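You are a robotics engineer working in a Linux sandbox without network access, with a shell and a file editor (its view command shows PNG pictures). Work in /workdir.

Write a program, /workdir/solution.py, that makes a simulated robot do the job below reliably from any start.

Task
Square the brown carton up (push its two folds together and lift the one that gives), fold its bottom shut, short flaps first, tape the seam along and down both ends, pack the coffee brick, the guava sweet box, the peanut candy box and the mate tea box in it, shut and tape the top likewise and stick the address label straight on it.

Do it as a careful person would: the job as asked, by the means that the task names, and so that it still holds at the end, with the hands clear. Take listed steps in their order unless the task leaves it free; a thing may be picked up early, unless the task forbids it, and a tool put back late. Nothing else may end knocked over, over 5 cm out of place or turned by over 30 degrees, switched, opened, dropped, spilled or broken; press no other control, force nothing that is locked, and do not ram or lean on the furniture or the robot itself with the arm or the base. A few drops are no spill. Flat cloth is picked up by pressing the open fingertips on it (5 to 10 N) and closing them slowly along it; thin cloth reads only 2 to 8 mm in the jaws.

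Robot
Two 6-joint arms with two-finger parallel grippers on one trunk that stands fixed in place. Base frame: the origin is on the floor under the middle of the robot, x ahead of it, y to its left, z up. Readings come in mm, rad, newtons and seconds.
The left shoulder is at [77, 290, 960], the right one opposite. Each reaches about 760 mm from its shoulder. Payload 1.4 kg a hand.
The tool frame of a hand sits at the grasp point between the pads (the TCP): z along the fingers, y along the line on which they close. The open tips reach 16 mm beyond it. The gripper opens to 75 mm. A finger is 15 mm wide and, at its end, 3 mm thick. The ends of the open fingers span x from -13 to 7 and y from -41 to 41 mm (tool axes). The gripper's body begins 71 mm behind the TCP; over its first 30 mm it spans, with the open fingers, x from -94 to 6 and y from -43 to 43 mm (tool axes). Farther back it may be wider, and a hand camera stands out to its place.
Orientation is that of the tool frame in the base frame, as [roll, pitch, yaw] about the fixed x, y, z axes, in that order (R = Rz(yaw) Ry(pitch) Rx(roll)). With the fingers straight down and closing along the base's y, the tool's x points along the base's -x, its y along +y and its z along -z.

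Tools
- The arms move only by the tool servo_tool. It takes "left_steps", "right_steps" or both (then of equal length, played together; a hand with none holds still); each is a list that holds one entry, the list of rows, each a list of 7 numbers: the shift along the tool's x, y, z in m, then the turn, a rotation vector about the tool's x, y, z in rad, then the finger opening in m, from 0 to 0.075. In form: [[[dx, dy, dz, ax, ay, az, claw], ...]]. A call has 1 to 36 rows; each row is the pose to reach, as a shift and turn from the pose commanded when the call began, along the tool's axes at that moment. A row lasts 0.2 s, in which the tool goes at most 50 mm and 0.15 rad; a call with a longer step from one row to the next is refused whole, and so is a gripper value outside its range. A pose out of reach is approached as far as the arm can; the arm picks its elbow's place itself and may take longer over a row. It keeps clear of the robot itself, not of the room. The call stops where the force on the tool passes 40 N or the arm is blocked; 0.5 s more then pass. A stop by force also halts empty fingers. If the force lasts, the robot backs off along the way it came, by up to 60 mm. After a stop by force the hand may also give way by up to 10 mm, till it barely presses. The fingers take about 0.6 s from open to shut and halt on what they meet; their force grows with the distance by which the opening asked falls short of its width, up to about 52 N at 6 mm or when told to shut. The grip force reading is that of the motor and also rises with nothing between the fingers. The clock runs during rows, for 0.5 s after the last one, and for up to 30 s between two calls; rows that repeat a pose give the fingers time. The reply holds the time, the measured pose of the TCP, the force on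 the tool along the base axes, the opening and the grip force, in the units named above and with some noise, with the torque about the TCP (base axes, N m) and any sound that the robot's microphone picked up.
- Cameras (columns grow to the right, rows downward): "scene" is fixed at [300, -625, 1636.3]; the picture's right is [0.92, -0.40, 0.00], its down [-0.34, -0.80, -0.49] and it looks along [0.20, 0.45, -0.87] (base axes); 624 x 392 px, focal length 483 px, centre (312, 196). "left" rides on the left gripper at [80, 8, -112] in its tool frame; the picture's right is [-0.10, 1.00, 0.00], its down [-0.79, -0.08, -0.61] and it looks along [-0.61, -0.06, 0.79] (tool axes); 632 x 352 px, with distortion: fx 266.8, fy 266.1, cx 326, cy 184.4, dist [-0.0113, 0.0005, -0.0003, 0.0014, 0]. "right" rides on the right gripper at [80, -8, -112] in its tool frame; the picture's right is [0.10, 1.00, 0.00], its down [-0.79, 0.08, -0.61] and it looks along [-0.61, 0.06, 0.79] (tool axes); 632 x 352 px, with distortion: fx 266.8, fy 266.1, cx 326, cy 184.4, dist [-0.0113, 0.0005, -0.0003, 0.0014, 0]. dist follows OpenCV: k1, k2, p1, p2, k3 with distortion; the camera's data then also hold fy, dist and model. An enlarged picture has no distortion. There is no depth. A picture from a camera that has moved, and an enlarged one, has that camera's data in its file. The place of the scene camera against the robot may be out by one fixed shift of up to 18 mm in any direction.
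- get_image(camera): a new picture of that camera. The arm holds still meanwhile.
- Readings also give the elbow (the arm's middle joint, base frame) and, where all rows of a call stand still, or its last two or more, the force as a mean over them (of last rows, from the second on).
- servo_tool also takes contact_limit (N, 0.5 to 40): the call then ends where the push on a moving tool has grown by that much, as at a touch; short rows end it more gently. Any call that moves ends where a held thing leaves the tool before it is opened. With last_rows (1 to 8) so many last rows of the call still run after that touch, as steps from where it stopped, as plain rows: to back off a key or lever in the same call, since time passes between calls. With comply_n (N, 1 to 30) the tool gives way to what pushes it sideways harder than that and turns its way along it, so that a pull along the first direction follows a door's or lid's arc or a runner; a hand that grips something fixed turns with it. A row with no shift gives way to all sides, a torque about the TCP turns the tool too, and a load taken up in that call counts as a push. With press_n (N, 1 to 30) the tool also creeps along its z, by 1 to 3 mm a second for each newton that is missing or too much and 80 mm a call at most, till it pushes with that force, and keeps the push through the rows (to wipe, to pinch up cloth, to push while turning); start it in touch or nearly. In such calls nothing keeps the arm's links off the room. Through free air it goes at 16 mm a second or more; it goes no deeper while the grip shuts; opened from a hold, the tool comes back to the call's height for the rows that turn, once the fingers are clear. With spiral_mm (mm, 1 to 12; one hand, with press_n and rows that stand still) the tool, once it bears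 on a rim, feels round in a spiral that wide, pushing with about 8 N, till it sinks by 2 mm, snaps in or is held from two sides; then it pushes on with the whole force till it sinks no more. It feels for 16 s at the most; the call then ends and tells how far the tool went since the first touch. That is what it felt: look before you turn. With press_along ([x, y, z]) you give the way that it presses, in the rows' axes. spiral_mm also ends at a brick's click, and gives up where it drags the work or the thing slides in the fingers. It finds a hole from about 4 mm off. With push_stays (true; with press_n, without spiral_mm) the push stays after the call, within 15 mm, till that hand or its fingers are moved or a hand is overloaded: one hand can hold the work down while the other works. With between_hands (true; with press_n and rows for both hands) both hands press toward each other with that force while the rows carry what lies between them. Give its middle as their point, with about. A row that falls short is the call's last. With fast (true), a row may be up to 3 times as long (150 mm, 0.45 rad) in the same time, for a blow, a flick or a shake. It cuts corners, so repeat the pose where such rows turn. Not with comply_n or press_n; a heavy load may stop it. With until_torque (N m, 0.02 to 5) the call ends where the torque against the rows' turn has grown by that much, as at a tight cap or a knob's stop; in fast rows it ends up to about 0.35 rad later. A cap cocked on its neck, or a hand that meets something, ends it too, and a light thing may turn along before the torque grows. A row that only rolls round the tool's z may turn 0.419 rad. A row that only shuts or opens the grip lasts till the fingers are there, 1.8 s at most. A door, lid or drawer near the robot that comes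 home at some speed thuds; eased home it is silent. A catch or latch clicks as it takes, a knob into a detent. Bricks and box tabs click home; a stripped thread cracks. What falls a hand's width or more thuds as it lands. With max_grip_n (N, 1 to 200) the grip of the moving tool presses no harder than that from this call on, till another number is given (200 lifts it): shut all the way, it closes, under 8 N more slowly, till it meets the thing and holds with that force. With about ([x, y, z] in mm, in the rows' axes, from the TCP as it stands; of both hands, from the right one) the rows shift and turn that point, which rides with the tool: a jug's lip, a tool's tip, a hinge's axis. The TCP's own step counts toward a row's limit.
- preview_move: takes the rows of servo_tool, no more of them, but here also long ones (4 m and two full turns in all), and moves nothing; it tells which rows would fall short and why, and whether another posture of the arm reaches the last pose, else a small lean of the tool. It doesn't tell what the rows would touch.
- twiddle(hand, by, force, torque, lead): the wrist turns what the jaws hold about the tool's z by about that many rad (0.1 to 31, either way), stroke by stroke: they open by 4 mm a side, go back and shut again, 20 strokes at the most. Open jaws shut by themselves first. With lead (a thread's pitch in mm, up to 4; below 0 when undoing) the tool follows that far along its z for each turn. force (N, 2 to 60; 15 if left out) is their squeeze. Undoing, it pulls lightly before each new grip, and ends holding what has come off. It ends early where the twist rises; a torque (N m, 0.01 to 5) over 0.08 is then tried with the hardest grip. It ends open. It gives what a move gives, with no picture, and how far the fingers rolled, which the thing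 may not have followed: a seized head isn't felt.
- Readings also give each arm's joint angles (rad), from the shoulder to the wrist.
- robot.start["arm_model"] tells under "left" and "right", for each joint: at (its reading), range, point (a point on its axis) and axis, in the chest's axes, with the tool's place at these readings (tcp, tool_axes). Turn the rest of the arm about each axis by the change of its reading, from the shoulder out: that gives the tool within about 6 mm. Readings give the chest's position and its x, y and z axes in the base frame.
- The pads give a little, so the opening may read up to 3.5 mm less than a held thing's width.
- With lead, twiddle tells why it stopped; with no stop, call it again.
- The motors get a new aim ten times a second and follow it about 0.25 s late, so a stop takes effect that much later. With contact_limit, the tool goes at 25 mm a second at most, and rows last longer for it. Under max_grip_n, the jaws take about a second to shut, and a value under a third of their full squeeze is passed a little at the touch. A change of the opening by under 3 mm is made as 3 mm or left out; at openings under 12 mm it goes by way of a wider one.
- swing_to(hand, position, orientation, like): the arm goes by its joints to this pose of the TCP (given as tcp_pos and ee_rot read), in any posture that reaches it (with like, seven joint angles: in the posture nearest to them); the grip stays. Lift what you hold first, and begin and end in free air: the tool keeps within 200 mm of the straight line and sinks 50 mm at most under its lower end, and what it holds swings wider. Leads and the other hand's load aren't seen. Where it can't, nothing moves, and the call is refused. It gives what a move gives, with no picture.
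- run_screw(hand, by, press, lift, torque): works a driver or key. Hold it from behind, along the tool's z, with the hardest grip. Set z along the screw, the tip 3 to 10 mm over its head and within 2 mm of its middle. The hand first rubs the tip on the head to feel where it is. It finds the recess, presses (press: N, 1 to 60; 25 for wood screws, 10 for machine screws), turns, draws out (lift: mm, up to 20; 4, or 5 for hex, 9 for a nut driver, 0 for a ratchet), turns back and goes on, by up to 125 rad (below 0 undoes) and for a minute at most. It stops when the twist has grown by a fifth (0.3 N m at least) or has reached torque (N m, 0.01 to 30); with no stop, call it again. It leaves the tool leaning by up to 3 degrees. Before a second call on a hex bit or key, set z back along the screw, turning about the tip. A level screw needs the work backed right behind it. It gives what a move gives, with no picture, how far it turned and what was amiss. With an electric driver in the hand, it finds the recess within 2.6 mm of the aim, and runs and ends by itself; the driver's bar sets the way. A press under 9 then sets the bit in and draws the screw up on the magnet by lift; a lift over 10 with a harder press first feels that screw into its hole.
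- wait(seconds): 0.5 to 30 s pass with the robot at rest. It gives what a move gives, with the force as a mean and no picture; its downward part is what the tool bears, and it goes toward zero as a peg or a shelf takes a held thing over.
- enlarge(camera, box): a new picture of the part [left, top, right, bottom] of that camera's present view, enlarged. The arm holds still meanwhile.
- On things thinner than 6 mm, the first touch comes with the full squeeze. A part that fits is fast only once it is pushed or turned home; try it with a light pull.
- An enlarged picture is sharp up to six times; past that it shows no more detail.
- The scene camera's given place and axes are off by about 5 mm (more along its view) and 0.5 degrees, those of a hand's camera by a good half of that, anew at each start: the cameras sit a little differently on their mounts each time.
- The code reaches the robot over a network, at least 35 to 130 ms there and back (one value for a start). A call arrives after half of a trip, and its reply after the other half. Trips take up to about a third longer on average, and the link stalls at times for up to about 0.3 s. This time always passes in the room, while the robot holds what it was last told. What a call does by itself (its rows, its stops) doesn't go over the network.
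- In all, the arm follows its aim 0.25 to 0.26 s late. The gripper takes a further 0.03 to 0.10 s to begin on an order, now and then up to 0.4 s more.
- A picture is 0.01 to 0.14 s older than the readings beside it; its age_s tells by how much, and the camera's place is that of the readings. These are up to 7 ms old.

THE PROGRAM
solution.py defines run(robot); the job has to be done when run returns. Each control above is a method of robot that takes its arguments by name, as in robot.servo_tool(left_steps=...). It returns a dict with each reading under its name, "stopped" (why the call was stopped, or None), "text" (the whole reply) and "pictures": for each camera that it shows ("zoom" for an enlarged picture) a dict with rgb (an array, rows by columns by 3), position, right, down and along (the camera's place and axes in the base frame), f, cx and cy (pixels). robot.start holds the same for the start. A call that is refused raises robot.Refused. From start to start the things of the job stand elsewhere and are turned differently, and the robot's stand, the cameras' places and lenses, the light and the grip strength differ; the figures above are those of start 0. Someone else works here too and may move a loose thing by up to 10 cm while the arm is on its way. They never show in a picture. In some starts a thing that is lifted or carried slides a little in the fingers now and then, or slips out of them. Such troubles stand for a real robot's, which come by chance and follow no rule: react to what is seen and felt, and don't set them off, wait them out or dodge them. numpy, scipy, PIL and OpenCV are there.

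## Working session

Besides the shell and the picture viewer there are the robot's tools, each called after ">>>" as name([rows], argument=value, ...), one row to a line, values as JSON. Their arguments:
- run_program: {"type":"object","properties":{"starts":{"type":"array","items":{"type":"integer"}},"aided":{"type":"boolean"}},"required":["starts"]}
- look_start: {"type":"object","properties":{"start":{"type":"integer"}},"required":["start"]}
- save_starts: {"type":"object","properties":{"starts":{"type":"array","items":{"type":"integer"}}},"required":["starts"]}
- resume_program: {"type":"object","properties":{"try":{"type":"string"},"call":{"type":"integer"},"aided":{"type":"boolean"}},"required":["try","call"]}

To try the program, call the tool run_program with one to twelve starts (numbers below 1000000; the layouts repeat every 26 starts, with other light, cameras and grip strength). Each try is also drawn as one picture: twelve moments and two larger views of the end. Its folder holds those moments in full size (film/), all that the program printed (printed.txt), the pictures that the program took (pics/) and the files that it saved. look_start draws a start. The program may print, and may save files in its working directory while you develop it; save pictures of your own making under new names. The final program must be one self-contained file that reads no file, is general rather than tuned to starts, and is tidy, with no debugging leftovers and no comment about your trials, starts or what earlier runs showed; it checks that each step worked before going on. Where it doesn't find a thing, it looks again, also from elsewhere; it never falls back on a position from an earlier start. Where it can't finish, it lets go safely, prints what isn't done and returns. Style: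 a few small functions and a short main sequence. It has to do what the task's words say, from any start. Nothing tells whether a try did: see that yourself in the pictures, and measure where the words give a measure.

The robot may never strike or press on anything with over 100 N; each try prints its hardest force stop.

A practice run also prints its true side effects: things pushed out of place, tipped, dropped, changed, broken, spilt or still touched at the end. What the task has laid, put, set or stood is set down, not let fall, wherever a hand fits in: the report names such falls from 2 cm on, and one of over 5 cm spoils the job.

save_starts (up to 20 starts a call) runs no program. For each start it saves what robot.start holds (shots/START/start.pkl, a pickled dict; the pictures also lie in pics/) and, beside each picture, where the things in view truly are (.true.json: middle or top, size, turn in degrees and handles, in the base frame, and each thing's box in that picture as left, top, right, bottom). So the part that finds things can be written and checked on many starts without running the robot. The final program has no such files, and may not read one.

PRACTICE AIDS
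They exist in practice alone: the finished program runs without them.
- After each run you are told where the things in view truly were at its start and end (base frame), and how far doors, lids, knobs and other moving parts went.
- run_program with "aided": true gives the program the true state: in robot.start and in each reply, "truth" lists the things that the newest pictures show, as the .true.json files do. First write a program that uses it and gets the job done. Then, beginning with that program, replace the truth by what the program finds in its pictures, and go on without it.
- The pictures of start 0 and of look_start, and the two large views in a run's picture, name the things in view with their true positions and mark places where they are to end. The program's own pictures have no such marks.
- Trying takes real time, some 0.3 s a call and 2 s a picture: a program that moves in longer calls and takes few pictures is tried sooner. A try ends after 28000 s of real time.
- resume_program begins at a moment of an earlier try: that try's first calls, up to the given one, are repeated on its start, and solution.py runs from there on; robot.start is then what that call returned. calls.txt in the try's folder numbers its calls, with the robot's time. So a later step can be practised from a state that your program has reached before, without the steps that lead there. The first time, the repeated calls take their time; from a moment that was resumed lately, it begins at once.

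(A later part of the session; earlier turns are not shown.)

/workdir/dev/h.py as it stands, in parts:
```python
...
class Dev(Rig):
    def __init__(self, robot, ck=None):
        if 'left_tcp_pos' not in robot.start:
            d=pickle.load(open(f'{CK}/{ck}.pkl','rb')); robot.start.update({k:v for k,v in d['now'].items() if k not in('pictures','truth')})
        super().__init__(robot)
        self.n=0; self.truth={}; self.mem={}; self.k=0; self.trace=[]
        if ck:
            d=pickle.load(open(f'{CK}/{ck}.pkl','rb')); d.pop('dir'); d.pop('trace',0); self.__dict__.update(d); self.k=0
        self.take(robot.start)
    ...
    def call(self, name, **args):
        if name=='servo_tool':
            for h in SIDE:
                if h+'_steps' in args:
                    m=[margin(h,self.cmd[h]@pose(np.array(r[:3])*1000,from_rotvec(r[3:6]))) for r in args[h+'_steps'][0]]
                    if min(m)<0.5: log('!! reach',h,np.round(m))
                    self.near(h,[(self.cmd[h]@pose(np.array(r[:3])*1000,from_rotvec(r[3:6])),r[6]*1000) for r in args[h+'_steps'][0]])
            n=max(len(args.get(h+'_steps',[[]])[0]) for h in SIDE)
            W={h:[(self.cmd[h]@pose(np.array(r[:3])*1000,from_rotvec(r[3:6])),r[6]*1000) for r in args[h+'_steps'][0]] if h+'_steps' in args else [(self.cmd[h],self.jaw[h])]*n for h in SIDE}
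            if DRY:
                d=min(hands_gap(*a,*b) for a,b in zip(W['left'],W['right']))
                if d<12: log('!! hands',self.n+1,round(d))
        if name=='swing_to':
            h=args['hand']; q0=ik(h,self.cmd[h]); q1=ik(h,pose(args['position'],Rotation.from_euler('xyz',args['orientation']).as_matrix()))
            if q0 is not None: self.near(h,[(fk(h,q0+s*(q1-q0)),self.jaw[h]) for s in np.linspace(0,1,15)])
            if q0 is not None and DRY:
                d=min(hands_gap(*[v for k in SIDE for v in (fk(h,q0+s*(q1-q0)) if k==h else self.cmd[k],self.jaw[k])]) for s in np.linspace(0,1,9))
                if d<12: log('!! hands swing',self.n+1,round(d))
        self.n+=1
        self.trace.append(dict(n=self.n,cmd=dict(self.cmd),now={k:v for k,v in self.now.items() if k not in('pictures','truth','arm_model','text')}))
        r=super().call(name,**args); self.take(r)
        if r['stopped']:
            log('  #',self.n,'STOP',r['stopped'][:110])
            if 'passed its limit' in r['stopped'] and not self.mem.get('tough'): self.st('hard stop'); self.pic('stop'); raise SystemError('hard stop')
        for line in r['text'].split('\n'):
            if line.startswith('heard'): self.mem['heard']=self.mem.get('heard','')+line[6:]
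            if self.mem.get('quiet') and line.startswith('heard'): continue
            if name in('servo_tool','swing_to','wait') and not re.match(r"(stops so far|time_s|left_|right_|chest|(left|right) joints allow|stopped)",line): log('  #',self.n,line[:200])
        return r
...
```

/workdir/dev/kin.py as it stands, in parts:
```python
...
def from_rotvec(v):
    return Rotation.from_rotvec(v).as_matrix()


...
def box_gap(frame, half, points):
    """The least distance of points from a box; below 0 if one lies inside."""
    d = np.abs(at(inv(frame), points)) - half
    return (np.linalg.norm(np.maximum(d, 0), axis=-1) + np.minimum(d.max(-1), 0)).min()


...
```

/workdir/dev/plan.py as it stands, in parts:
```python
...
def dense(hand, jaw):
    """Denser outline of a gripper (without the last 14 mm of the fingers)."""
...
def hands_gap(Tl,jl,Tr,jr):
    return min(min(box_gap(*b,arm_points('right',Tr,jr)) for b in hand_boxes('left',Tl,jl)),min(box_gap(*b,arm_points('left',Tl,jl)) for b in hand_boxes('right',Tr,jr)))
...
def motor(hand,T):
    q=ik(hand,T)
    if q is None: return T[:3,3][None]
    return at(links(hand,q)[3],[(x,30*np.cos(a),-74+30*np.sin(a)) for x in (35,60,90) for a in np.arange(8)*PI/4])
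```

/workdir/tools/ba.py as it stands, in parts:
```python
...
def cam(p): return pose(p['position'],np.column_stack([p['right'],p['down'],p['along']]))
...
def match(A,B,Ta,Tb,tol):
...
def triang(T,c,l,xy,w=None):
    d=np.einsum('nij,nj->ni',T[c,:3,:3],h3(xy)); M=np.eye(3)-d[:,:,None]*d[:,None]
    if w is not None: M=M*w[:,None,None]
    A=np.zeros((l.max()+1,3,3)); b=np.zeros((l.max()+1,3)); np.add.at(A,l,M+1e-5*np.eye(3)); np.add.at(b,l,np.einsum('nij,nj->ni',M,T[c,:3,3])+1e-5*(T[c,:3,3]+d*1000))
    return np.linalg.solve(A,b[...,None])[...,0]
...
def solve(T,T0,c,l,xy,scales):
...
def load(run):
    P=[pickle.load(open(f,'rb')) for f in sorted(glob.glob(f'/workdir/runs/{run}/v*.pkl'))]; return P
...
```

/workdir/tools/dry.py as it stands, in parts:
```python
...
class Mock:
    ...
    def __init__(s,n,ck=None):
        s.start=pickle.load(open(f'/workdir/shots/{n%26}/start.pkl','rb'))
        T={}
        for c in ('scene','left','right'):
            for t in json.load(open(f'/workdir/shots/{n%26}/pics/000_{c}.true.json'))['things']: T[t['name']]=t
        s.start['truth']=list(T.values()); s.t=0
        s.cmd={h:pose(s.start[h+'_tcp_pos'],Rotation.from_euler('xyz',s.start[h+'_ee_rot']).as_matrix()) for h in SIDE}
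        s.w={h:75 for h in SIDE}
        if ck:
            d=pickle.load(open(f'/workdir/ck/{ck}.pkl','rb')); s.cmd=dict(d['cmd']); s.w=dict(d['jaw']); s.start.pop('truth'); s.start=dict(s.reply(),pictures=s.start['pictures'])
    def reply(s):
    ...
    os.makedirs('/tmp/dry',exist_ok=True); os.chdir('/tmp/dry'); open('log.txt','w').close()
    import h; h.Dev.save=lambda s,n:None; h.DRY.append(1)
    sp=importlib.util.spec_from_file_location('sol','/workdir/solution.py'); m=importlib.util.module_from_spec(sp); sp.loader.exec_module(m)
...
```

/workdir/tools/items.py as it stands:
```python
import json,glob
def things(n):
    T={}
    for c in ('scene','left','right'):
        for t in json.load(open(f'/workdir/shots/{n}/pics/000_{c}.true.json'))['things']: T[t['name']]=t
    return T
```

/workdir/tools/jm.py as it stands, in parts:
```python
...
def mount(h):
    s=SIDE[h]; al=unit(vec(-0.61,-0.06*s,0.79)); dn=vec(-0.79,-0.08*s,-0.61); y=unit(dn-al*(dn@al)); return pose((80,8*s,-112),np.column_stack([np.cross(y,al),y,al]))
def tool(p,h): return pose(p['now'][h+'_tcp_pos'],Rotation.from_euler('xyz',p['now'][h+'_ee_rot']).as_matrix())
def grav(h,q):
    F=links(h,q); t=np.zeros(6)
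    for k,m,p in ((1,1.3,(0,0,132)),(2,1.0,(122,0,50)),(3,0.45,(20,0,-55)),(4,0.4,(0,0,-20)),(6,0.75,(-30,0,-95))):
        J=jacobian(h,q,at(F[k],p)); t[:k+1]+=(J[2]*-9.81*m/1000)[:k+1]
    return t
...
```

```bash
cd /workdir && python3 - <<'E'
import sys; sys.path.insert(0,'/workdir/tools')
from jm import *
for run in ('076_start17','076_start12'):
    P=load(run)
    for h in SIDE:
        Q=[p for p in P if p['cam']==h]
        qc=np.array([ik(h,p['cmd'][h]) for p in Q]); qr=np.array([ik(h,tool(p,h)) for p in Q]); qp=np.array([ik(h,cam(p)@inv(mount(h))) for p in Q])
        d=np.diff(qc,axis=0); G=np.array([grav(h,q) for q in qc])[1:]
        for nm,q in (('after move',qr),('at picture',qp)):
            e=np.degrees(q-qc)[1:]; out=[]
            for j in range(6):
                A=np.c_[np.ones(len(d)),np.tanh(d[:,j]/0.02),G[:,j]]; x=np.linalg.lstsq(A,e[:,j],rcond=1e-3)[0]; out.append('%5.2f %5.2f %5.2f(%.2f)'%(*x,(e[:,j]-A@x).std()))
            print(run[4:],h[0],nm,' |'.join(out))
    p=P[1]; print({k:p[k] for k in ('position','right','along','f','cx','cy')}); p=P[0]; print({k:p[k] for k in ('position','right','along','f','cx','cy')})
    B=pickle.load(open(f'/workdir/cal/{run}.pkl','rb')); print(np.bincount(B['c'][B['en']<0.003])[:5])
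print(np.array([grav('left',q) for q in qc[:5]]))
E
```

```text
start17 l after move  0.01 -0.08  0.00(0.08) | 0.12 -0.25 -0.02(0.20) | 0.16 -0.28 -0.00(0.30) |-0.17 -1.09  0.45(0.57) | 0.03 -1.06  0.53(0.42) |-0.20 -1.12  3.49(0.41)
start17 l at picture -0.07 -0.08  0.00(0.11) | 0.49 -0.18 -0.06(0.20) | 0.57 -0.26 -0.07(0.40) |-0.14 -0.72  0.26(0.46) | 0.04 -0.76  0.28(0.26) | 0.05 -0.71  0.59(0.27)
start17 r after move -0.01 -0.05  0.00(0.09) | 0.06 -0.31 -0.02(0.19) | 0.70 -0.27 -0.09(0.37) |-0.28 -1.06  0.70(0.67) | 0.06 -1.05  0.98(0.34) |-0.11 -1.09  2.12(0.46)
start17 r at picture -0.06 -0.01  0.00(0.12) | 0.18 -0.26 -0.01(0.21) | 0.18 -0.11 -0.03(0.43) |-0.06 -0.73  0.15(0.52) |-0.06 -0.74  0.46(0.24) |-0.02 -0.75  2.09(0.28)
{'position': array([ 334.8, -590.3, 1488.4]), 'right': array([ 0.95, -0.3 ,  0.  ]), 'along': array([ 0.19,  0.61, -0.77]), 'f': 872.8, 'cx': 624.0, 'cy': 392.0}
{'position': array([ 334.8, -590.3, 1488.4]), 'right': array([ 0.95, -0.3 ,  0.  ]), 'along': array([ 0.19,  0.61, -0.77]), 'f': 436.4, 'cx': 312.0, 'cy': 196.0}
[252  26 133 190  21]
start12 l after move -0.01 -0.07  0.00(0.09) | 0.06 -0.27 -0.01(0.19) |-0.60 -0.29  0.11(0.30) | 0.06 -1.24  0.31(0.65) | 0.02 -1.14  0.11(0.39) |-0.07 -1.27  4.20(0.44)
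start12 l at picture -0.08 -0.07  0.00(0.10) | 0.34 -0.23 -0.04(0.23) | 0.26 -0.31 -0.05(0.41) | 0.01 -0.98  0.44(0.50) | 0.00 -0.97  0.07(0.31) | 0.02 -1.05  2.18(0.31)
start12 r after move  0.03 -0.04  0.00(0.09) |-0.20 -0.33  0.01(0.14) | 0.80 -0.25 -0.11(0.26) |-0.48 -0.99  1.00(0.72) |-0.03 -1.12  0.99(0.36) |-0.21 -1.19  0.40(0.47)
start12 r at picture -0.03 -0.00  0.00(0.12) |-0.06 -0.29  0.02(0.20) |-0.39 -0.05  0.06(0.41) |-0.09 -0.82  0.45(0.53) |-0.12 -0.92  0.68(0.29) |-0.01 -1.01  1.84(0.32)
{'position': array([ 113.1,  404.5, 1655.4]), 'right': array([-0.85, -0.53,  0.  ]), 'along': array([ 0.34, -0.55, -0.77]), 'f': 1077.0, 'cx': 624.0, 'cy': 392.0}
{'position': array([ 113.1,  404.5, 1655.4]), 'right': array([-0.85, -0.53,  0.  ]), 'along': array([ 0.34, -0.55, -0.77]), 'f': 538.5, 'cx': 312.0, 'cy': 196.0}
[210  87  21  75 100]
[[ 0.    3.83  5.82  1.25 -0.2   0.08]
 [ 0.    6.62  5.18  0.63 -0.53  0.06]
 [ 0.    6.49  5.68  0.44  0.06 -0.01]
 [ 0.    8.28  5.48  0.25  0.2  -0.03]
 [ 0.   10.1   5.92  0.84  0.03 -0.04]]
```

```bash
cd /workdir && grep -h STOP runs/*/log.txt | sed 's/.*STOP//; s/[0-9.]\+/N/g' | sort | uniq -c | sort -rn | head; python3 - <<'E'
import pickle
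d=pickle.load(open('/workdir/ck/l2.pkl','rb')); print(d['now']['text'])
d=pickle.load(open('/workdir/ck/t6.pkl','rb')); print([k for k in d['now']])
E
grep -h "  # " runs/*/log.txt | grep -v STOP | sed 's/  # [0-9]* //; s/[0-9.]\+/N/g' | cut -c1-150 | sort | uniq -c | sort -rn | head -20
```

```text
      6  stopped in row N (left hand): the force on the tool passed its limit at N N (the readings are from after the 
      1  stopped in row N (right hand): the held thing left the tool; the commanded pose is now the measured one
      1  stopped in row N (right hand): the force on the tool passed its limit at N N (the readings are from after the
      1  stopped in row N (right hand): the force on the tool changed by as much as was asked; the commanded pose now lies on the row's line, as far along as t
      1  stopped in row N (left hand): the force on the tool changed by as much as was asked; the commanded pose now lies on the row's line, as far along as th
time_s: 773.8
left_tcp_pos: [333.9, -149.3, 919.2]
left_ee_rot: [-1.981, 0.003, -2.415]
left_wrist_force: [1.3, -1.7, -1.5]
left_moment: [-0.07, -0.09, -0.05]
left_grip_width: 16.2
left_grip_force: 0.0
left_joint angles: [0.981, 0.426, 0.0, 2.208, -0.648, 1.696, 1.623]
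left_elbow: [132.0, 193.0, 1199.9]
right_tcp_pos: [382.6, -477.8, 975.4]
right_ee_rot: [3.138, 0.012, 3.107]
right_wrist_force: [-2.2, 1.1, -1.8]
right_moment: [0.03, -0.01, -0.01]
right_grip_width: 29.7
right_grip_force: 0.1
right_joint angles: [-0.459, 0.538, 0.0, 1.157, 1.438, 1.562, -0.422]
right_elbow: [199.0, -369.1, 1186.9]
right joints allow a turn about the tool's z of: [2.618, -1.571]
chest position: [0.1, -0.1, 960.0]
chest axes: [[1.0, 0.0, 0.0], [0.0, 1.0, 0.0], [0.0, 0.0, 1.0]]
['stopped', 'text', 'time_s', 'left_tcp_pos', 'left_ee_rot', 'left_wrist_force', 'left_moment', 'left_grip_width', 'left_grip_force', 'left_joint angles', 'left_elbow', 'right_tcp_pos', 'right_ee_rot', 'right_wrist_force', 'right_moment', 'right_grip_width', 'right_grip_force', 'right_joint angles', 'right_elbow', "right joints allow a turn about the tool's z of", 'chest position', 'chest axes', 'heard', 'truth', 'pictures']
     45 stops so far: N, the hardest at N N
     23 right hand out of reach, approached as far as the arm can: row N (row N: joint N at its end (N is at the shoulder); short by N mm and N rad)
      7 heard: rip
      6 the right forearm leant on something, up to N N
      6 right hand out of reach, approached as far as the arm can: row N (row N: the arm would meet the other arm; short by N mm and N rad)
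      5 left hand out of reach, approached as far as the arm can: row N (row N: the arm is stretched; short by N mm and N rad)
      5 heard: snap
      2 left hand out of reach, approached as far as the arm can: row N (row N: the arm would meet the other arm; short by N mm and N rad)
      2 heard: rip, rip
```

```bash
cd /workdir && python3 - <<'E'
import pickle,glob
d=pickle.load(open('/workdir/ck/t6.pkl','rb')); print(repr(d['now']['heard']))
seen=set()
for f in glob.glob('runs/*/trace.pkl'):
    for t in pickle.load(open(f,'rb')):
        s=t['now'].get('stopped')
        if s and s[30:60] not in seen: seen.add(s[30:60]); print(f,s)
        for k in t['now']:
            if k not in seen: seen.add(k); print('key',k,str(t['now'][k])[:260]) if not k.startswith(('left_','right_','chest')) or 'mean' in k else 0
E
cat tools/lay.py | head -30; python3 - <<'E'
import sys; sys.path.insert(0,'/workdir/tools')
from items import *
for n in range(26):
    T=things(n); f=lambda k:(('%d,%d,%d'%(*T[k]['centre'][:2],T[k]['yaw'])) if k in T else '-').ljust(15)
    print(n,f('brown carton'),f('red tape gun'),f('pantry tray'),f('address label'),f('leaflet'),f('mate tea box'))
E
```

```text
'rip'
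key stopped None
key time_s 161.4
key left joints allow a turn about the tool's z of [1.396, -2.618]
key right joints allow a turn about the tool's z of [3.84, -0.349]
key right hand out of reach, approached as far as the arm can row 1 (row 1: the arm would meet the other arm; short by 11.0 mm and 0.07 rad)
key left_mean force [2.27, -1.52, -0.79]
key right_mean force [-0.1, 0.6, 7.82]
key heard rip
key left hand out of reach, approached as far as the arm can row 6 (row 6: the arm is stretched; short by 7.0 mm and 0.0 rad)
runs/025_start17/trace.pkl stopped in row 1 (right hand): the held thing left the tool; the commanded pose is now the measured one
key stopped in row 1 (right hand) the held thing left the tool; the commanded pose is now the measured one
runs/025_start17/trace.pkl stopped in row 4 (right hand): the force on the tool passed its limit at 45 N (the readings are from after the stop); the commanded pose is now the measured one
key stops so far 1, the hardest at 45 N
key stopped in row 4 (right hand) the force on the tool passed its limit at 45 N (the readings are from after the stop); the commanded pose is now the measured one
key the right forearm leant on something, up to 14 N 
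key the right forearm leant on something, up to 15 N 
key the right forearm leant on something, up to 6 N 
key the right forearm leant on something, up to 11 N 
key the right forearm leant on something, up to 9 N 
runs/026_start17/trace.pkl stopped in row 3 (left hand): the force on the tool passed its limit at 40 N (the readings are from after the stop); the commanded pose is now the measured one
key stopped in row 3 (left hand) the force on the tool passed its limit at 40 N (the readings are from after the stop); the commanded pose is now the measured one
import json,sys
sys.path.insert(0,'/workdir/dev')
from kin import *
for n in range(26):
    T={}
    for c in ('scene','left','right'):
        for t in json.load(open(f'shots/{n}/pics/000_{c}.true.json'))['things']: T[t['name']]=t
    c=T.get('brown carton'); s=f'{n:2d} '
    if c:
        C=pose(c['centre'],rot(Z,c['yaw'])); s+=f"C{c['centre'][:2]} y{c['yaw']} L{at(C,(-100,0,0))[:2].round()} R{at(C,(250,0,0))[:2].round()}"
    for k in T:
        if any(w in k for w in('gun','tray','label')) and 'centre' in T[k]: s+=f" {k.split()[-1]}{[int(x) for x in T[k]['centre'][:2]]}y{int(T[k].get('yaw',0))}"
    print(s)
0 520,-203,-100   -               434,110,91      611,29,-99      -               390,159,94     
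1 426,-95,-87     -               415,160,-90     570,156,-80     -               458,110,-87    
2 431,-190,-90    -               412,108,-96     576,83,-113     -               449,53,-93     
3 510,-150,-90    -               451,147,-81     622,100,-90     -               502,105,-78    
4 481,-140,-95    -               433,138,-90     576,141,-85     -               476,88,-87     
5 -               -               -               522,0,-90       -               408,-40,-87    
6 410,-250,-90    -               355,58,97       522,0,-90       -               306,102,100    
7 -               -               369,60,-177     527,51,-86      -               322,14,-174    
8 368,-245,-102   451,-576,-6     -               526,-43,-83     -               305,-47,175    
9 460,-200,-90    -               420,37,87       572,50,-90      -               380,89,90      
10 394,-170,-98    -               -               526,20,-90      -               400,41,-100    
11 398,-199,-88    -               -               522,50,-90      -               331,91,84      
12 474,-240,-76    -               457,58,-90      608,33,-85      -               500,8,-87      
13 453,-134,-65    -               398,109,-97     571,94,-80      -               434,54,-94     
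14 510,-250,-90    -               465,10,-90      622,0,-90       -               508,-40,-87    
15 434,-167,-65    -               406,109,-97     560,72,-83      -               442,54,-94     
16 454,-233,-110   -               -               562,61,-84      -               469,9,-87      
17 487,-77,-91     -               418,162,-87     576,105,-91     -               464,115,-84    
18 411,-346,20     -               -               572,0,-90       -               466,86,10      
19 415,-149,-76    -               407,100,89      574,87,-86      -               365,151,92     
20 459,-157,-88    -               397,64,10       574,86,-79      -               439,115,13     
21 464,-249,-74    -               413,107,-92     574,8,-73       -               454,55,-89     
22 535,-241,-89    -               454,0,10        615,-17,-93     -               496,51,13      
23 523,-213,-80    -               451,21,-87      625,72,-100     -               497,-27,-84    
24 494,-153,-81    -               479,114,-89     624,117,-93     -               523,64,-86     
25 443,-193,-105   -               411,61,-85      568,34,-109     -               458,15,-82     
```

```bash
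mkdir -p /workdir/src && cd /workdir && cat > src/a_geometry.py <<'E'
import cv2
import numpy as np
from scipy.linalg import block_diag
from scipy.sparse import coo_matrix
from scipy.sparse.csgraph import connected_components
from scipy.spatial.transform import Rotation

# ---------------------------------------------------------------- geometry (mm, degrees; joints in rad)

X, Y, Z = np.eye(3)
DOWN = np.diag([-1.0, 1, -1])
TIP = np.array([0.0, 0, 16])
TABLE = 740.0


class Trouble(Exception):
    """A step that could not be done."""


def vec(*values):
    return np.array(values, float)


def norm(v):
    return np.linalg.norm(v, axis=-1)


def unit(v):
    return np.asarray(v, float) / np.maximum(norm(v), 1e-12)[..., None]


def spun(vector):
    return cv2.Rodrigues(np.array(vector, float))[0]


def rot(axis, degrees):
    return spun(unit(axis) * np.radians(degrees))


def rotvec(turn):
    return Rotation.from_matrix(turn[:3, :3]).as_rotvec()


def pose(place=(0, 0, 0), turn=None):
    frame = np.eye(4)
    frame[:3, 3] = place
    if turn is not None:
        frame[:3, :3] = turn[:3, :3]
    return frame


def flat(x, y, z, yaw):
    return pose((x, y, z), rot(Z, yaw))


def inv(frame):
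    return pose(-frame[:3, :3].T @ frame[:3, 3], frame[:3, :3].T)


def at(frame, points):
    return np.asarray(points, float) @ frame[:3, :3].T + frame[:3, 3]


def heading(v):
    return np.degrees(np.arctan2(v[1], v[0]))


def wrap(degrees, period=360):
    return (degrees + period / 2) % period - period / 2


def axes(z, x):
    """The turn whose z axis is z and whose x axis lies nearest to x."""
    y = unit(np.cross(z, x))
    return np.column_stack([np.cross(y, unit(z)), y, unit(z)])


def blend(a, b, share):
    return pose(a[:3, 3] + share * (b[:3, 3] - a[:3, 3]), a[:3, :3] @ spun(share * rotvec(inv(a) @ b)))


def apart(a, b):
    """The distance and the angle between two frames."""
    return norm(a[:3, 3] - b[:3, 3]), np.degrees(norm(rotvec(inv(a) @ b)))


def corners(xs, ys, zs):
    return np.array([(x, y, z) for x in xs for y in ys for z in zs], float)


def aim(toward, tilt=0.0, roll=0.0):
    """Fingers down, then tilted so that they point toward a heading, and rolled about themselves."""
    return rot(Z, toward) @ rot(Y, -tilt) @ DOWN @ rot(Z, roll)


def tip_at(place, turn, tip=TIP):
    return pose(np.asarray(place, float) - turn[:3, :3] @ tip, turn)
E
cat > src/b_arm.py <<'E'
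# ---------------------------------------------------------------- the arms

SIDE = {"left": 1.0, "right": -1.0}
LOWEST = vec(-2.57, -1.52, 0.36, -1.52, 0.05, -2.04)
HIGHEST = vec(3.0, 2.04, 3.04, 1.52, 3.09, 2.04)
WRIST = vec(-44, 0, -166.3)
STIFFNESS = vec(330, 300, 300, 15.5, 14, 9.5)  # N m per rad
FRICTION = np.radians([0.05, 0.25, 0.25, 0.9, 0.9, 0.9])  # how far each joint stays behind its aim


def shoulder(hand):
    return vec(60, 300 * SIDE[hand], 960)


def links(hand, joints):
    """The frames of the six joints and of the tool."""
    s, q = SIDE[hand], np.degrees(joints)
    frames = [pose(shoulder(hand), rot(Z, -s * q[0]))]
    for place, turn in (((20, 0, 0), rot(Y, q[1])), ((0, 0, 264), rot(Y, q[2] - 90)),
                        ((245, 0, 60), rot(Y, q[3] - 90)), ((0, 0, -74), rot(X, s * (q[4] - 90))),
                        ((0, 0, 0), rot(Z, s * q[5])), (WRIST, DOWN)):
        frames.append(frames[-1] @ pose(place, turn))
    return frames


def fk(hand, joints):
    return links(hand, joints)[-1]


def ik(hand, tool):
    """The joint angles for a tool pose, elbow up; a pose that is too far gives a stretched arm."""
    s, wrist = SIDE[hand], at(tool, WRIST) - shoulder(hand)
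    turn = rot(Z, -heading(wrist)) @ tool[:3, :3] @ DOWN
    pitch = np.arctan2(turn[0, 2], turn[2, 2])
    out, up = norm(wrist[:2]) - 20 + 74 * np.sin(pitch), wrist[2] + 74 * np.cos(pitch)
    upper, fore = 264, np.hypot(245, 60)
    bend = np.arccos(np.clip((out ** 2 + up ** 2 - upper ** 2 - fore ** 2) / (2 * upper * fore), -1, 1))
    lift = np.arctan2(out, up) - np.arctan2(fore * np.sin(bend), upper + fore * np.cos(bend))
    elbow = bend + np.arctan2(60, 245)
    return vec(-s * np.radians(heading(wrist)), lift, elbow, pitch - lift - elbow + np.pi,
               np.pi / 2 - s * np.arcsin(np.clip(turn[1, 2], -1, 1)), s * np.arctan2(turn[1, 0], turn[1, 1]))


def jacobian(hand, joints, point):
    """How far a point that rides with the tool shifts with each joint."""
    s, frames = SIDE[hand], links(hand, joints)
    return np.column_stack([np.cross(frame[:3, :3] @ axis, point - frame[:3, 3])
                            for frame, axis in zip(frames, (-s * Z, Y, Y, Y, s * X, s * Z))])


def loaded(hand, tool, force, point=TIP):
    """The pose to ask for so that the soft arm, with its tool held at a pose, pushes with this force."""
    joints = ik(hand, tool)
    return fk(hand, joints + jacobian(hand, joints, at(tool, point)).T @ force / 1000 / STIFFNESS)


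def arm_parts(hand, tool, jaw):
    """The arm as a list of convex parts, each given by its corners."""
    frames, s = links(hand, ik(hand, tool)), SIDE[hand]
    parts = [at(tool, np.vstack([corners((back, 6), (k * jaw / 2, k * (jaw / 2 + thick)), (z,))
                                 for z, back, thick in ((16, -5, 3.5), (-58, -72, 21))])) for k in (-1, 1)]
    return parts + [at(tool, corners((-94, 6), (-46, 46), (-101, -58))),
                    at(tool, corners((-80, -8), (-36, 36), (-200, -101))),
                    at(tool, corners((6, 92), (8 * s - 14, 8 * s + 14), (-128, -102))),
                    at(frames[3], corners((-38, 90), (-36, 36), (-104, 35))),
                    at(frames[2], corners((-40, 260), (-36, 36), (15, 92))),
                    at(frames[1], corners((-55, 55), (-55, 55), (-40, 310)))]
E
cat > src/c_view.py <<'E'
# ---------------------------------------------------------------- pictures

class View:
    """A picture without distortion, with its camera's pose and a mask of what the robot doesn't hide."""

    def __init__(self, picture, camera):
        self.camera = camera
        self.lens = np.array([[picture["f"], 0, picture["cx"] - 0.5],
                              [0, picture.get("fy", picture["f"]), picture["cy"] - 0.5], [0, 0, 1]])
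        self.rgb = np.ascontiguousarray(picture["rgb"])
        self.free = np.ones(self.rgb.shape[:2], np.uint8)
        if "dist" in picture:
            self.rgb, self.free = (cv2.undistort(image, self.lens, np.array(picture["dist"], float))
                                   for image in (self.rgb, self.free))
        self.frame = pose(picture["position"], axes(picture["along"], picture["right"]))

    def pixels(self, points):
        seen = at(inv(self.frame), points) @ self.lens.T
        return seen[..., :2] / np.maximum(seen[..., 2:], 1e-3)

    def rays(self, pixels):
        """The directions of pixels, in the camera's axes."""
        return unit(np.insert(np.reshape(pixels, (-1, 2)), 2, 1.0, axis=1) @ np.linalg.inv(self.lens).T)

    def hide(self, parts):
        for part in parts:
            points = np.concatenate([part + share * (part[:, None] - part) for share in (0, 0.2, 0.5)]).reshape(-1, 3)
            points = points[at(inv(self.frame), points)[:, 2] > 35]
            if len(points):
                cv2.fillConvexPoly(self.free, cv2.convexHull(self.pixels(points).astype(np.int32)), 0)
        self.free = cv2.erode(self.free, np.ones((7, 7), np.uint8))
E
cat > src/d_rig.py <<'E'
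# ---------------------------------------------------------------- moving

class Rig:
    """Moves the arms and takes pictures. Its poses are true ones: the joints' errors are taken out."""

    def __init__(self, robot):
        self.robot, self.now, self.heard = robot, robot.start, []
        self.zero, self.lead, self.trim = ({hand: np.zeros(6) for hand in SIDE} for _ in range(3))
        self.mount = {camera: np.eye(4) for camera in (*SIDE, "scene")}
        self.jaw = {hand: self.width(hand) for hand in SIDE}
        self.sent, self.aimed, self.goal = {}, {}, {}
        for hand in SIDE:
            self.forget(hand)

    def call(self, name, **args):
        reply = getattr(self.robot, name)(**args)
        if "time_s" in reply:
            self.now = reply
            self.heard += reply.get("heard", "").replace(",", " ").split()
        return reply

    def motors(self, hand):
        turn = Rotation.from_euler("xyz", self.now[hand + "_ee_rot"]).as_matrix()
        return ik(hand, pose(self.now[hand + "_tcp_pos"], turn))

    def read(self, hand):
        return fk(hand, self.motors(hand) + self.zero[hand])

    def force(self, hand):
        return np.array(self.now.get(hand + "_mean force", self.now[hand + "_wrist_force"]), float)

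    def width(self, hand):
        return self.now[hand + "_grip_width"]

    def forget(self, hand):
        """Takes the arm's present place for its aim, as the robot does after a stop."""
        self.aimed[hand], self.goal[hand] = self.motors(hand), self.read(hand)
        self.sent[hand] = fk(hand, self.aimed[hand])
        self.lead[hand], self.trim[hand] = np.zeros(6), np.zeros(6)

    def room(self, hand, tool):
        """How many degrees the joint nearest to its end has left at this pose."""
        joints = ik(hand, tool) - self.zero[hand]
        return np.degrees(min((joints - LOWEST).min(), (HIGHEST - joints).min()))

    def leant(self, hand, tool, room=8.0):
        """The pose, leant away from the shoulder about its fingertips as little as it takes to reach it."""
        tip = at(tool, TIP)
        tools = [tip_at(tip, rot(np.cross(tip - shoulder(hand), Z), lean) @ tool[:3, :3]) for lean in range(0, 70, 2)]
        return max(tools, key=lambda other: min(self.room(hand, other), room))

    def drive(self, hand, tool):
        """The pose to send for a true one; each joint is led by its friction in the way that it goes."""
        joints = np.clip(ik(hand, tool) - self.zero[hand] + self.trim[hand], LOWEST, HIGHEST)
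        self.lead[hand] = np.clip(self.lead[hand] + 3 * (joints - self.aimed[hand]), -FRICTION, FRICTION)
        self.aimed[hand] = joints
        return fk(hand, np.clip(joints + self.lead[hand], LOWEST, HIGHEST))

    def play(self, ways, jaws=None, hold=0, **options):
        """Sends a row for each pose in the hands' ways. Tells whether all of them were done."""
        jaws = {hand: (jaws or {}).get(hand, self.jaw[hand]) for hand in ways}
        rows = [{hand: self.sent[hand] for hand in ways}]
        for tools in zip(*ways.values()):
            last, row = rows[-1], {hand: self.drive(hand, tool) for hand, tool in zip(ways, tools)}
            count = int(max(max(apart(last[hand], row[hand]) / vec(48, 8.3)) for hand in ways)) + 1
            rows += [{hand: blend(last[hand], row[hand], (i + 1) / count) for hand in ways} for i in range(count)]
        rows += rows[-1:] * hold
        self.jaw.update(jaws)
        for first in range(1, len(rows), 36):
            part, steps = rows[first:first + 36], {}
            for hand in ways:
                shifts = [inv(self.sent[hand]) @ row[hand] for row in part]
                steps[hand + "_steps"] = [[[*(t[:3, 3] / 1000), *rotvec(t), jaws[hand] / 1000] for t in shifts]]
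            reply = self.call("servo_tool", **steps, **options)
            self.sent.update(part[-1])
            if reply["stopped"] or "out of reach" in reply["text"]:
                for hand in ways:
                    self.forget(hand)
                return False
        self.goal.update({hand: way[-1] for hand, way in ways.items()})
        return True

    def move(self, ways, speed=150.0, spin=40.0, **options):
        """Straight moves through each hand's waypoints, both hands in step."""
        ways = {hand: [self.goal[hand], *np.reshape(way, (-1, 4, 4))] for hand, way in ways.items()}
        rows = {hand: [] for hand in ways}
        for k in range(1, min(len(way) for way in ways.values())):
            seconds = max(max(apart(way[k - 1], way[k]) / vec(speed, spin)) for way in ways.values())
            count = int(seconds / 0.2 + 0.9) or 1
            for hand, way in ways.items():
                rows[hand] += [blend(way[k - 1], way[k], (i + 1) / count) for i in range(count)]
        return self.play(rows, **options)

    def go(self, hand, way, jaw=None, **options):
        return self.move({hand: way}, jaws=None if jaw is None else {hand: jaw}, **options)

    def shift(self, hand, by, **options):
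        return self.go(hand, pose(by) @ self.goal[hand], **options)

    def grip(self, hand, jaw, **options):
        """Shuts or opens the fingers; gives the opening that they come to."""
        self.go(hand, self.goal[hand], jaw, hold=1, **options)
        return self.width(hand)

    def swing(self, hand, tool, jaw=None, **options):
        """Goes through free air by the straight way of the joints."""
        self.trim[hand] = np.zeros(6)
        start, end = ik(hand, self.goal[hand]), ik(hand, tool)
        way = [fk(hand, joints) for joints in np.linspace(start, end, 21)]
        count = int(20 * max(max(apart(a, b) / vec(44, 7.5)) for a, b in zip(way, way[1:]))) + 2
        way = [fk(hand, joints) for joints in np.linspace(start, end, count)[1:]]
        return self.play({hand: way}, None if jaw is None else {hand: jaw}, **options)

    def settle(self, hand, point=TIP, within=2.0):
        """In free air, takes out what a point of the tool is still off its goal."""
        for _ in range(2):
            if norm(at(self.read(hand), point) - at(self.goal[hand], point)) > within:
                self.trim[hand] += 0.8 * (ik(hand, self.goal[hand]) - ik(hand, self.read(hand)))
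                self.play({hand: [self.goal[hand]]}, hold=1)

    def photo(self, camera, box=None):
        reply = self.call("enlarge", camera=camera, box=box) if box else self.call("get_image", camera=camera)
        view = View(next(iter(reply["pictures"].values())), camera)
        view.told = view.frame
        if camera in SIDE:
            view.joints = ik(camera, view.told @ inv(self.bracket[camera]))
        view.frame = self.camera_pose(view)
        view.hide([part for hand in SIDE for part in arm_parts(hand, self.read(hand), self.width(hand))])
        return view

    def camera_pose(self, view):
        if view.camera not in SIDE:
            return view.told @ self.mount["scene"]
        return fk(view.camera, view.joints + self.zero[view.camera]) @ self.bracket[view.camera] @ self.mount[view.camera]
E
python3 - <<'E'
import sys; sys.path.insert(0,'/workdir/tools')
from jm import *
for n in (0,3,12,17,20):
    d=pickle.load(open(f'/workdir/shots/{n}/start.pkl','rb'))
    for h in SIDE:
        T=pose(d[h+'_tcp_pos'],Rotation.from_euler('xyz',d[h+'_ee_rot']).as_matrix()); M=inv(T)@cam(d['pictures'][h]); print(n,h,M[:3,3],M[:3,2]*100,M[:3,0]*100,d['pictures'][h]['f'],d['pictures'][h]['cx'],d['chest position'])
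E
```

```text
0 left [  80.56    8.56 -111.62] [-60.85  -6.09  79.12] [-9.81 99.52  0.12] 266.8 326.0 [0.1, 0.1, 960.1]
0 right [  79.54   -8.82 -111.44] [-60.94   5.95  79.07] [ 9.76 99.53  0.04] 266.8 326.0 [0.1, 0.1, 960.1]
3 left [  80.49    8.49 -111.68] [-60.93  -5.81  79.08] [-9.64 99.53 -0.12] 266.8 326.0 [0.1, -0.2, 959.9]
3 right [  79.56   -8.86 -111.64] [-60.89   6.18  79.08] [ 9.9  99.51 -0.13] 266.8 326.0 [0.1, -0.2, 959.9]
12 left [  80.73    8.59 -111.57] [-60.91  -5.87  79.08] [-9.66 99.53 -0.05] 266.8 326.0 [0.1, 0.1, 960.0]
12 right [  79.65   -8.76 -111.52] [-60.9    6.05  79.08] [ 9.76 99.52 -0.09] 266.8 326.0 [0.1, 0.1, 960.0]
17 left [  80.53    8.52 -111.7 ] [-61.01  -5.84  79.02] [-9.68 99.53 -0.13] 266.8 326.0 [0.1, -0.1, 960.0]
17 right [  79.43   -8.58 -111.54] [-61.03   6.06  78.98] [ 9.79 99.52 -0.07] 266.8 326.0 [0.1, -0.1, 960.0]
20 left [  80.38    8.3  -111.62] [-60.96  -6.11  79.04] [-9.75 99.52  0.18] 266.8 326.0 [0.1, 0.1, 959.9]
20 right [  79.64   -8.81 -111.45] [-60.96   6.01  79.04] [ 9.78 99.52 -0.02] 266.8 326.0 [0.1, 0.1, 959.9]
```

```bash
cd /workdir && python3 - <<'E'
s=open('src/d_rig.py').read()
s=s.replace('''        for hand in SIDE:
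            self.forget(hand)

    def call''','''        for hand in SIDE:
            self.forget(hand)
        self.bracket = {hand: inv(self.read(hand)) @ View(robot.start["pictures"][hand], hand).frame for hand in SIDE}

    def call''')
s=s.replace('''    def room(self''','''    def anchor(self, hand):
        """Sends an absolute pose once, so that the rows, which are relative, start from a known one."""
        tool = self.sent[hand]
        try:
            self.call("swing_to", hand=hand, position=list(tool[:3, 3]),
                      orientation=list(Rotation.from_matrix(tool[:3, :3]).as_euler("xyz")))
        except self.robot.Refused:
            self.forget(hand)

    def room(self''')
open('src/d_rig.py','w').write(s)
E
cat > src/e_calibrate.py <<'E'
# ---------------------------------------------------------------- calibration

# Where the left hand takes its pictures (x, y, z, heading, tilt, roll); the right one mirrors it.
SURVEY = [(310, 380, 930, -10, 0, 0), (310, 380, 900, -25, 60, 0), (470, 380, 900, -25, 60, 45),
          (310, 380, 1110, 0, 40, 90), (390, 180, 900, 25, 60, 45), (390, 80, 900, -25, 60, 45),
          (310, 80, 1110, 0, 40, 90), (350, 60, 960, 0, 5, 0), (310, -20, 1110, 0, 40, -45),
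          (470, -120, 1110, -25, 60, -90), (390, -20, 1040, -25, 20, -90), (310, 280, 970, -75, 60, -90),
          (390, 380, 970, -75, 20, -90), (310, 280, 900, -75, 60, 0)]
ARM_SPREAD = vec(1.2, 1, 1, 3.5, 2, 5, 3, 3, 5, 0.3, 0.3, 0.3)  # joint zeros; the camera's shift and turn
SCENE_SPREAD = vec(10, 10, 12, 0.6, 0.6, 0.6)
VIEW_SPREAD = vec(0.8, 0.8, 0.8, 0.2, 0.2, 0.2)


def parked(hand):
    return tip_at((200, 490 * SIDE[hand], 930), aim(50 * SIDE[hand]))


def survey(rig):
    """Pictures of the table from many postures of both hands, and from the scene camera."""
    for hand in SIDE:
        rig.anchor(hand)
        rig.swing(hand, parked(hand))
    views = [rig.photo("scene")]
    height, width = views[0].free.shape
    views += [rig.photo("scene", [x, y, x + width // 2, y + height // 2])
              for x in (0, width // 2) for y in (0, height // 2)]
    for hand, s in SIDE.items():
        for x, y, z, toward, tilt, roll in SURVEY:
            rig.swing(hand, pose((x, s * y, z), aim(s * toward, tilt, s * roll)), hold=3)
            views.append(rig.photo(hand))
        rig.swing(hand, parked(hand))
    return views


def features(view):
    sift = cv2.SIFT_create(1500, contrastThreshold=0.02, enable_precise_upscale=True)
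    spots, looks = sift.detectAndCompute(cv2.cvtColor(view.rgb, cv2.COLOR_RGB2GRAY), view.free)
    if looks is None:
        return np.zeros((0, 3)), np.zeros((0, 128), np.float32)
    return view.rays([spot.pt for spot in spots]), np.sqrt(looks / looks.sum(1, keepdims=True))


def matches(first, second, frames, slack):
    """Pairs of features that look alike, and whose rays miss each other by less than slack (rad)."""
    (rays, looks), (other_rays, other_looks) = first, second
    base = frames[1][:3, 3] - frames[0][:3, 3]
    if min(len(rays), len(other_rays)) < 12 or norm(base) < 20 or frames[0][:3, 2] @ frames[1][:3, 2] < 0.2:
        return np.zeros((2, 0), int)
    miss = np.abs(unit(np.cross(base, rays @ frames[0][:3, :3].T)) @ frames[1][:3, :3] @ other_rays.T)
    alike = np.where(miss < 5 * slack, looks @ other_looks.T, 0)
    mine, theirs = np.arange(len(rays)), alike.argmax(1)
    next_best, best = 2 - 2 * np.partition(alike, -2, axis=1)[:, -2:].T
    good = (best < np.minimum(0.64 * next_best, 0.3)) & (alike.argmax(0)[theirs] == mine) & (miss[mine, theirs] < slack)
    pairs = np.array([mine[good], theirs[good]])
    if slack < 0.05:
        return pairs
    if pairs.shape[1] >= 12:
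        a, b = rays[pairs[0]], other_rays[pairs[1]]
        agree = cv2.findEssentialMat(a[:, :2] / a[:, 2:], b[:, :2] / b[:, 2:], np.eye(3), cv2.USAC_MAGSAC, 0.999, 0.004)[1]
        if agree is not None and agree.sum() >= 12:
            return pairs[:, agree.ravel() > 0]
    return pairs[:, :0]


def sightings(found, frames, slack):
    """For each sighting of a point that three pictures or more show: the picture, the point and the ray."""
    counts = [len(rays) for rays, _ in found]
    first = np.cumsum([0] + counts)
    pairs = np.hstack([matches(found[a], found[b], frames[[a, b]], slack) + first[[a, b], None]
                       for a in range(len(found)) for b in range(a)])
    point = connected_components(coo_matrix((np.ones(pairs.shape[1]), pairs), (first[-1], first[-1])), False)[1]
    picture = np.repeat(np.arange(len(found)), counts)
    pictures = np.bincount(np.unique([point, picture], axis=1)[0])
    good = ((pictures >= 3) & (pictures >= 0.9 * np.bincount(point)))[point]
    return picture[good], np.unique(point[good], return_inverse=True)[1], np.vstack([rays for rays, _ in found])[good]


def summed(index, values, count):
    total = np.zeros((count, *values.shape[1:]))
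    np.add.at(total, index, values)
    return total


def bundle(frames, seen, scale):
    """The normal equations for small shifts and turns of all cameras, with the points eliminated."""
    picture, point, rays = seen
    count, points = len(frames), point.max() + 1
    eyes, rays = frames[picture, :3, 3], np.einsum("nij,nj->ni", frames[picture, :3, :3], rays)
    across = np.eye(3) - rays[:, :, None] * rays[:, None]
    trust, far = np.ones(len(rays)), np.full(len(rays), 500.0)
    for _ in range(5):
        pull = (across + 1e-5 * np.eye(3)) * (trust / far ** 2)[:, None, None]
        cover = np.linalg.inv(summed(point, pull, points))
        places = cover @ summed(point, pull @ (eyes + far[:, None] * rays)[..., None], points)
        way = places[point, :, 0] - eyes
        far, error = np.maximum(norm(way), 50), unit(way) - rays
        trust = 1 / (1 + (norm(error) / scale) ** 2) / 0.002 ** 2
    by_point = across / far[:, None, None]
    by_camera = np.concatenate([-by_point, np.radians(np.cross(np.eye(3), rays[:, None]))], axis=2)
    weighted = by_camera.transpose(0, 2, 1) * trust[:, None, None]
    cover = np.linalg.inv(summed(point, (across + 1e-5 * np.eye(3)) * (trust / far ** 2)[:, None, None], points))
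    mixed = summed(point * count + picture, weighted @ by_point, points * count).reshape(points, 6 * count, 3)
    matrix = block_diag(*summed(picture, weighted @ by_camera, count)) - np.tensordot(mixed @ cover, mixed, ((0, 2), (0, 2)))
    return matrix, summed(picture, weighted @ error[..., None], count).ravel(), np.bincount(picture, norm(error) < 0.004, count)


def calibrate(rig, views):
    """Finds the joints' zero errors and the cameras' true places from what the pictures have in common."""
    def frames_for(values):
        for hand, part in zip(SIDE, values[:24].reshape(2, 12)):
            rig.zero[hand], rig.mount[hand] = np.radians(part[:6]), pose(part[6:9], spun(np.radians(part[9:])))
        rig.mount["scene"] = pose(values[24:27], spun(np.radians(values[27:30])))
        frames = np.array([rig.camera_pose(view) for view in views])
        frames[:, :3, 3] += values[30:].reshape(-1, 6)[:, :3]
        frames[:, :3, :3] = Rotation.from_rotvec(values[30:].reshape(-1, 6)[:, 3:], degrees=True).as_matrix() @ frames[:, :3, :3]
        return frames

    spread = np.concatenate([ARM_SPREAD, ARM_SPREAD, SCENE_SPREAD,
                             *(VIEW_SPREAD * (1 if view.camera in SIDE else 0.01) for view in views)])
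    values, found = np.zeros(len(spread)), [features(view) for view in views]
    for slack, scales in ((0.2, (0.1, 0.05, 0.03, 0.02, 0.01, 0.005, 0.003)), (0.006, (0.005, 0.003, 0.002, 0.002, 0.002))):
        frames = frames_for(values)
        seen = sightings(found, frames, slack)
        if len(seen[0]) < 200:
            raise Trouble("the pictures have too little in common to calibrate the arms")
        nudged = [frames_for(values + 0.1 * step) for step in np.eye(len(values))[:30]]
        slopes = [np.concatenate([(*(b - a)[:3, 3], *np.degrees(rotvec(b @ inv(a)))) for a, b in zip(frames, other)])
                  for other in nudged]
        slopes = np.hstack([np.transpose(slopes) / 0.1, np.eye(6 * len(views))])
        for scale in scales:
            matrix, gradient, agreeing = bundle(frames_for(values), seen, scale)
            values -= np.linalg.solve(slopes.T @ matrix @ slopes + np.diag(spread ** -2), slopes.T @ gradient + values / spread ** 2)
    for view, frame in zip(views, frames_for(values)):
        view.frame = frame
    for hand in SIDE:
        rig.goal[hand] = fk(hand, rig.aimed[hand] + rig.zero[hand])
    return values, agreeing
E
cat > tools/build.py <<'E'
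"""src/*.py -> dev/job.py (and, with 'final', solution.py)"""
import glob,sys
s='\n\n\n'.join(open(f).read().strip('\n') for f in sorted(glob.glob('/workdir/src/*.py')))+'\n'
open('/workdir/dev/job.py','w').write(s)
if 'final' in sys.argv: open('/workdir/solution.py','w').write(s)
E
cat > dev/shim.py <<'E'
"""Development harness round job.Rig: log, truth, checkpoints, saved views, clearance check in dry runs."""
import os,pickle,re,time,traceback
import job
from job import *
from PIL import Image
import plan, kin
np.set_printoptions(precision=1,suppress=True,linewidth=190)
DRY=[]; CK='/workdir/ck'
def log(*a):
    with open('log.txt','a') as f: print(*a,file=f)
def I(v): return '('+','.join('%d'%round(x) for x in np.ravel(v))+')'
class Dev(job.Rig):
    def __init__(s,robot,ck=None):
        s.n=0; s.k=0; s.truth={}; s.mem={}; s.boxes={}
        if ck:
            s.__dict__.update(pickle.load(open(ck if '/' in ck else f'{CK}/{ck}.pkl','rb'))); s.robot=robot
        else: super().__init__(robot)
        s.take(robot.start)
    def take(s,r):
        for t in r.get('truth',[]) or []: s.truth[t['name'].replace('brown carton ','')]=dict(t,n=s.n)
    def call(s,name,**a):
        r=super().call(name,**a); s.n+=1; s.take(r)
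        for line in r['text'].split('\n'):
            if name not in('get_image','enlarge') and line and not re.match(r"(stops so far|heard: (rip|snap)|time_s|left_|right_|chest|(left|right) joints allow)",line): log('  #',s.n,line[:200])
        return r
    def play(s,ways,jaws=None,hold=0,**o):
        for h,w in ways.items():
            m=[s.room(h,T) for T in w]
            if min(m)<(s.mem.get('room',5) if DRY else 0):
                q=ik(h,w[int(np.argmin(m))])-s.zero[h]; log('!! reach',s.n+1,s.where(),h,'%.0f'%min(m),'joint',1+np.minimum(q-LOWEST,HIGHEST-q).argmin(),'row',int(np.argmin(m)),'/',len(m))
        if DRY: s.near(ways,jaws or {})
        return super().play(ways,jaws,hold,**o)
    def where(s): return '>'.join(f'{f.name}:{f.lineno}' for f in [f for f in traceback.extract_stack() if f.name not in ('play','move','go','shift','grip','swing','settle','where','near','<module>','run','runner','<lambda>')][-2:])
    def near(s,ways,jaws):
        n=len(next(iter(ways.values()))); W={h:ways.get(h,[s.goal[h]]*n) for h in SIDE}; J={h:jaws.get(h,s.jaw[h]) for h in SIDE}; out=[]
        if np.linalg.norm(W['left'][-1][:3,3]-W['right'][-1][:3,3])<500 or n>8:
            d=min(plan.hands_gap(a,J['left'],b,J['right']) for a,b in list(zip(W['left'],W['right']))[::-2])
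            if d<12: out.append(f'hands {d:.0f}')
        for h in ways:
            P=np.vstack([at(T,plan.dense(h,J[h])) for T in W[h]]+[plan.motor(h,T) for T in W[h]])
            L=s.mem.get('load',{}).get(h)
            if L is not None: P=np.vstack([P]+[at(T,L) for T in W[h]])
            if P[:,2].min()<TABLE+3: out.append(f'{h} table {P[:,2].min()-TABLE:.0f}')
            out+=[f'{h} {k} {kin.box_gap(*b,P):.0f}' for k,b in s.boxes.items() if kin.box_gap(*b,P)<4]
        if out: log('!! near',s.n+1,s.where(),*out)
    def photo(s,camera,box=None):
        v=super().photo(camera,box); s.k+=1
        if not DRY:
            v.truth={k:t for k,t in s.truth.items()}; v.n=s.n; v.tag=s.mem.get('tag',''); v.hands={h:(s.read(h),s.width(h),s.goal[h]) for h in SIDE}
            pickle.dump(v,open(f'w{s.k:03d}.pkl','wb'))
        return v
    def save(s,name):
        if DRY: return
        pickle.dump({k:v for k,v in s.__dict__.items() if k!='robot'},open(f'ck_{name}.pkl','wb')); log(f'CHECKPOINT {name} call {s.n}')
    def st(s,tag='',hands=SIDE):
        t=f'[{s.n} t={s.now["time_s"]:.0f}] {tag}'
        for h in hands:
            r=s.read(h); c=s.goal[h]; t+=f' |{h[0]} {I(at(r,TIP))} e{I(at(r,TIP)-at(c,TIP))} F{I(s.force(h))} w{s.width(h):.0f}'
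        log(t)
def runner(robot,f,ck=None):
    g=Dev(robot,ck); t=time.time()
    try: f(g)
    except Exception: log(traceback.format_exc()[-900:])
    log('real %.0f s, sim %.0f s, %d calls'%(time.time()-t,g.now['time_s'],g.n))
E
python3 tools/build.py
python3 - <<'E'
s=open('/workdir/tools/dry.py').read()
s=s.replace("import h; h.Dev.save=lambda s,n:None; h.DRY.append(1)","import shim; shim.DRY.append(1)")
s=s.replace("""            d=pickle.load(open(f'/workdir/ck/{ck}.pkl','rb')); s.cmd=dict(d['cmd'])""","""            d=pickle.load(open(ck,'rb')); s.cmd=dict(d['sent'])""")
open('/workdir/tools/dry.py','w').write(s)
E
cat > solution.py <<'E'
import sys; sys.path.insert(0,'/workdir/dev')
from shim import *
def main(g):
    g.boxes=dict(things=(pose((500,0,780)),vec(250,700,60)),card=(pose((800,-100,900)),vec(130,400,200)),stand=(pose((0,0,800)),vec(135,500,110)))
    V=survey(g)
    if DRY: return
    t=time.time(); x,n=calibrate(g,V); log(x[:12],x[12:24],x[24:30],n,time.time()-t); g.save('cal')
    for h in SIDE:
        for w in ((380,100,900,0,10,90),(430,200,870,-30,50,0),(400,300,880,0,0,-90)):
            g.swing(h,pose((w[0],SIDE[h]*w[1],w[2]),aim(SIDE[h]*w[3],w[4],SIDE[h]*w[5]))); g.st('swing',[h]); g.settle(h); g.st('settled',[h]); g.photo(h)
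        g.swing(h,parked(h))
def run(robot): runner(robot,main)
E
python3 tools/dry.py 17
```

```text
!! reach 4 main:5>survey:369 right 4 joint 4 row 0 / 11
dry ok, sim time 107
```

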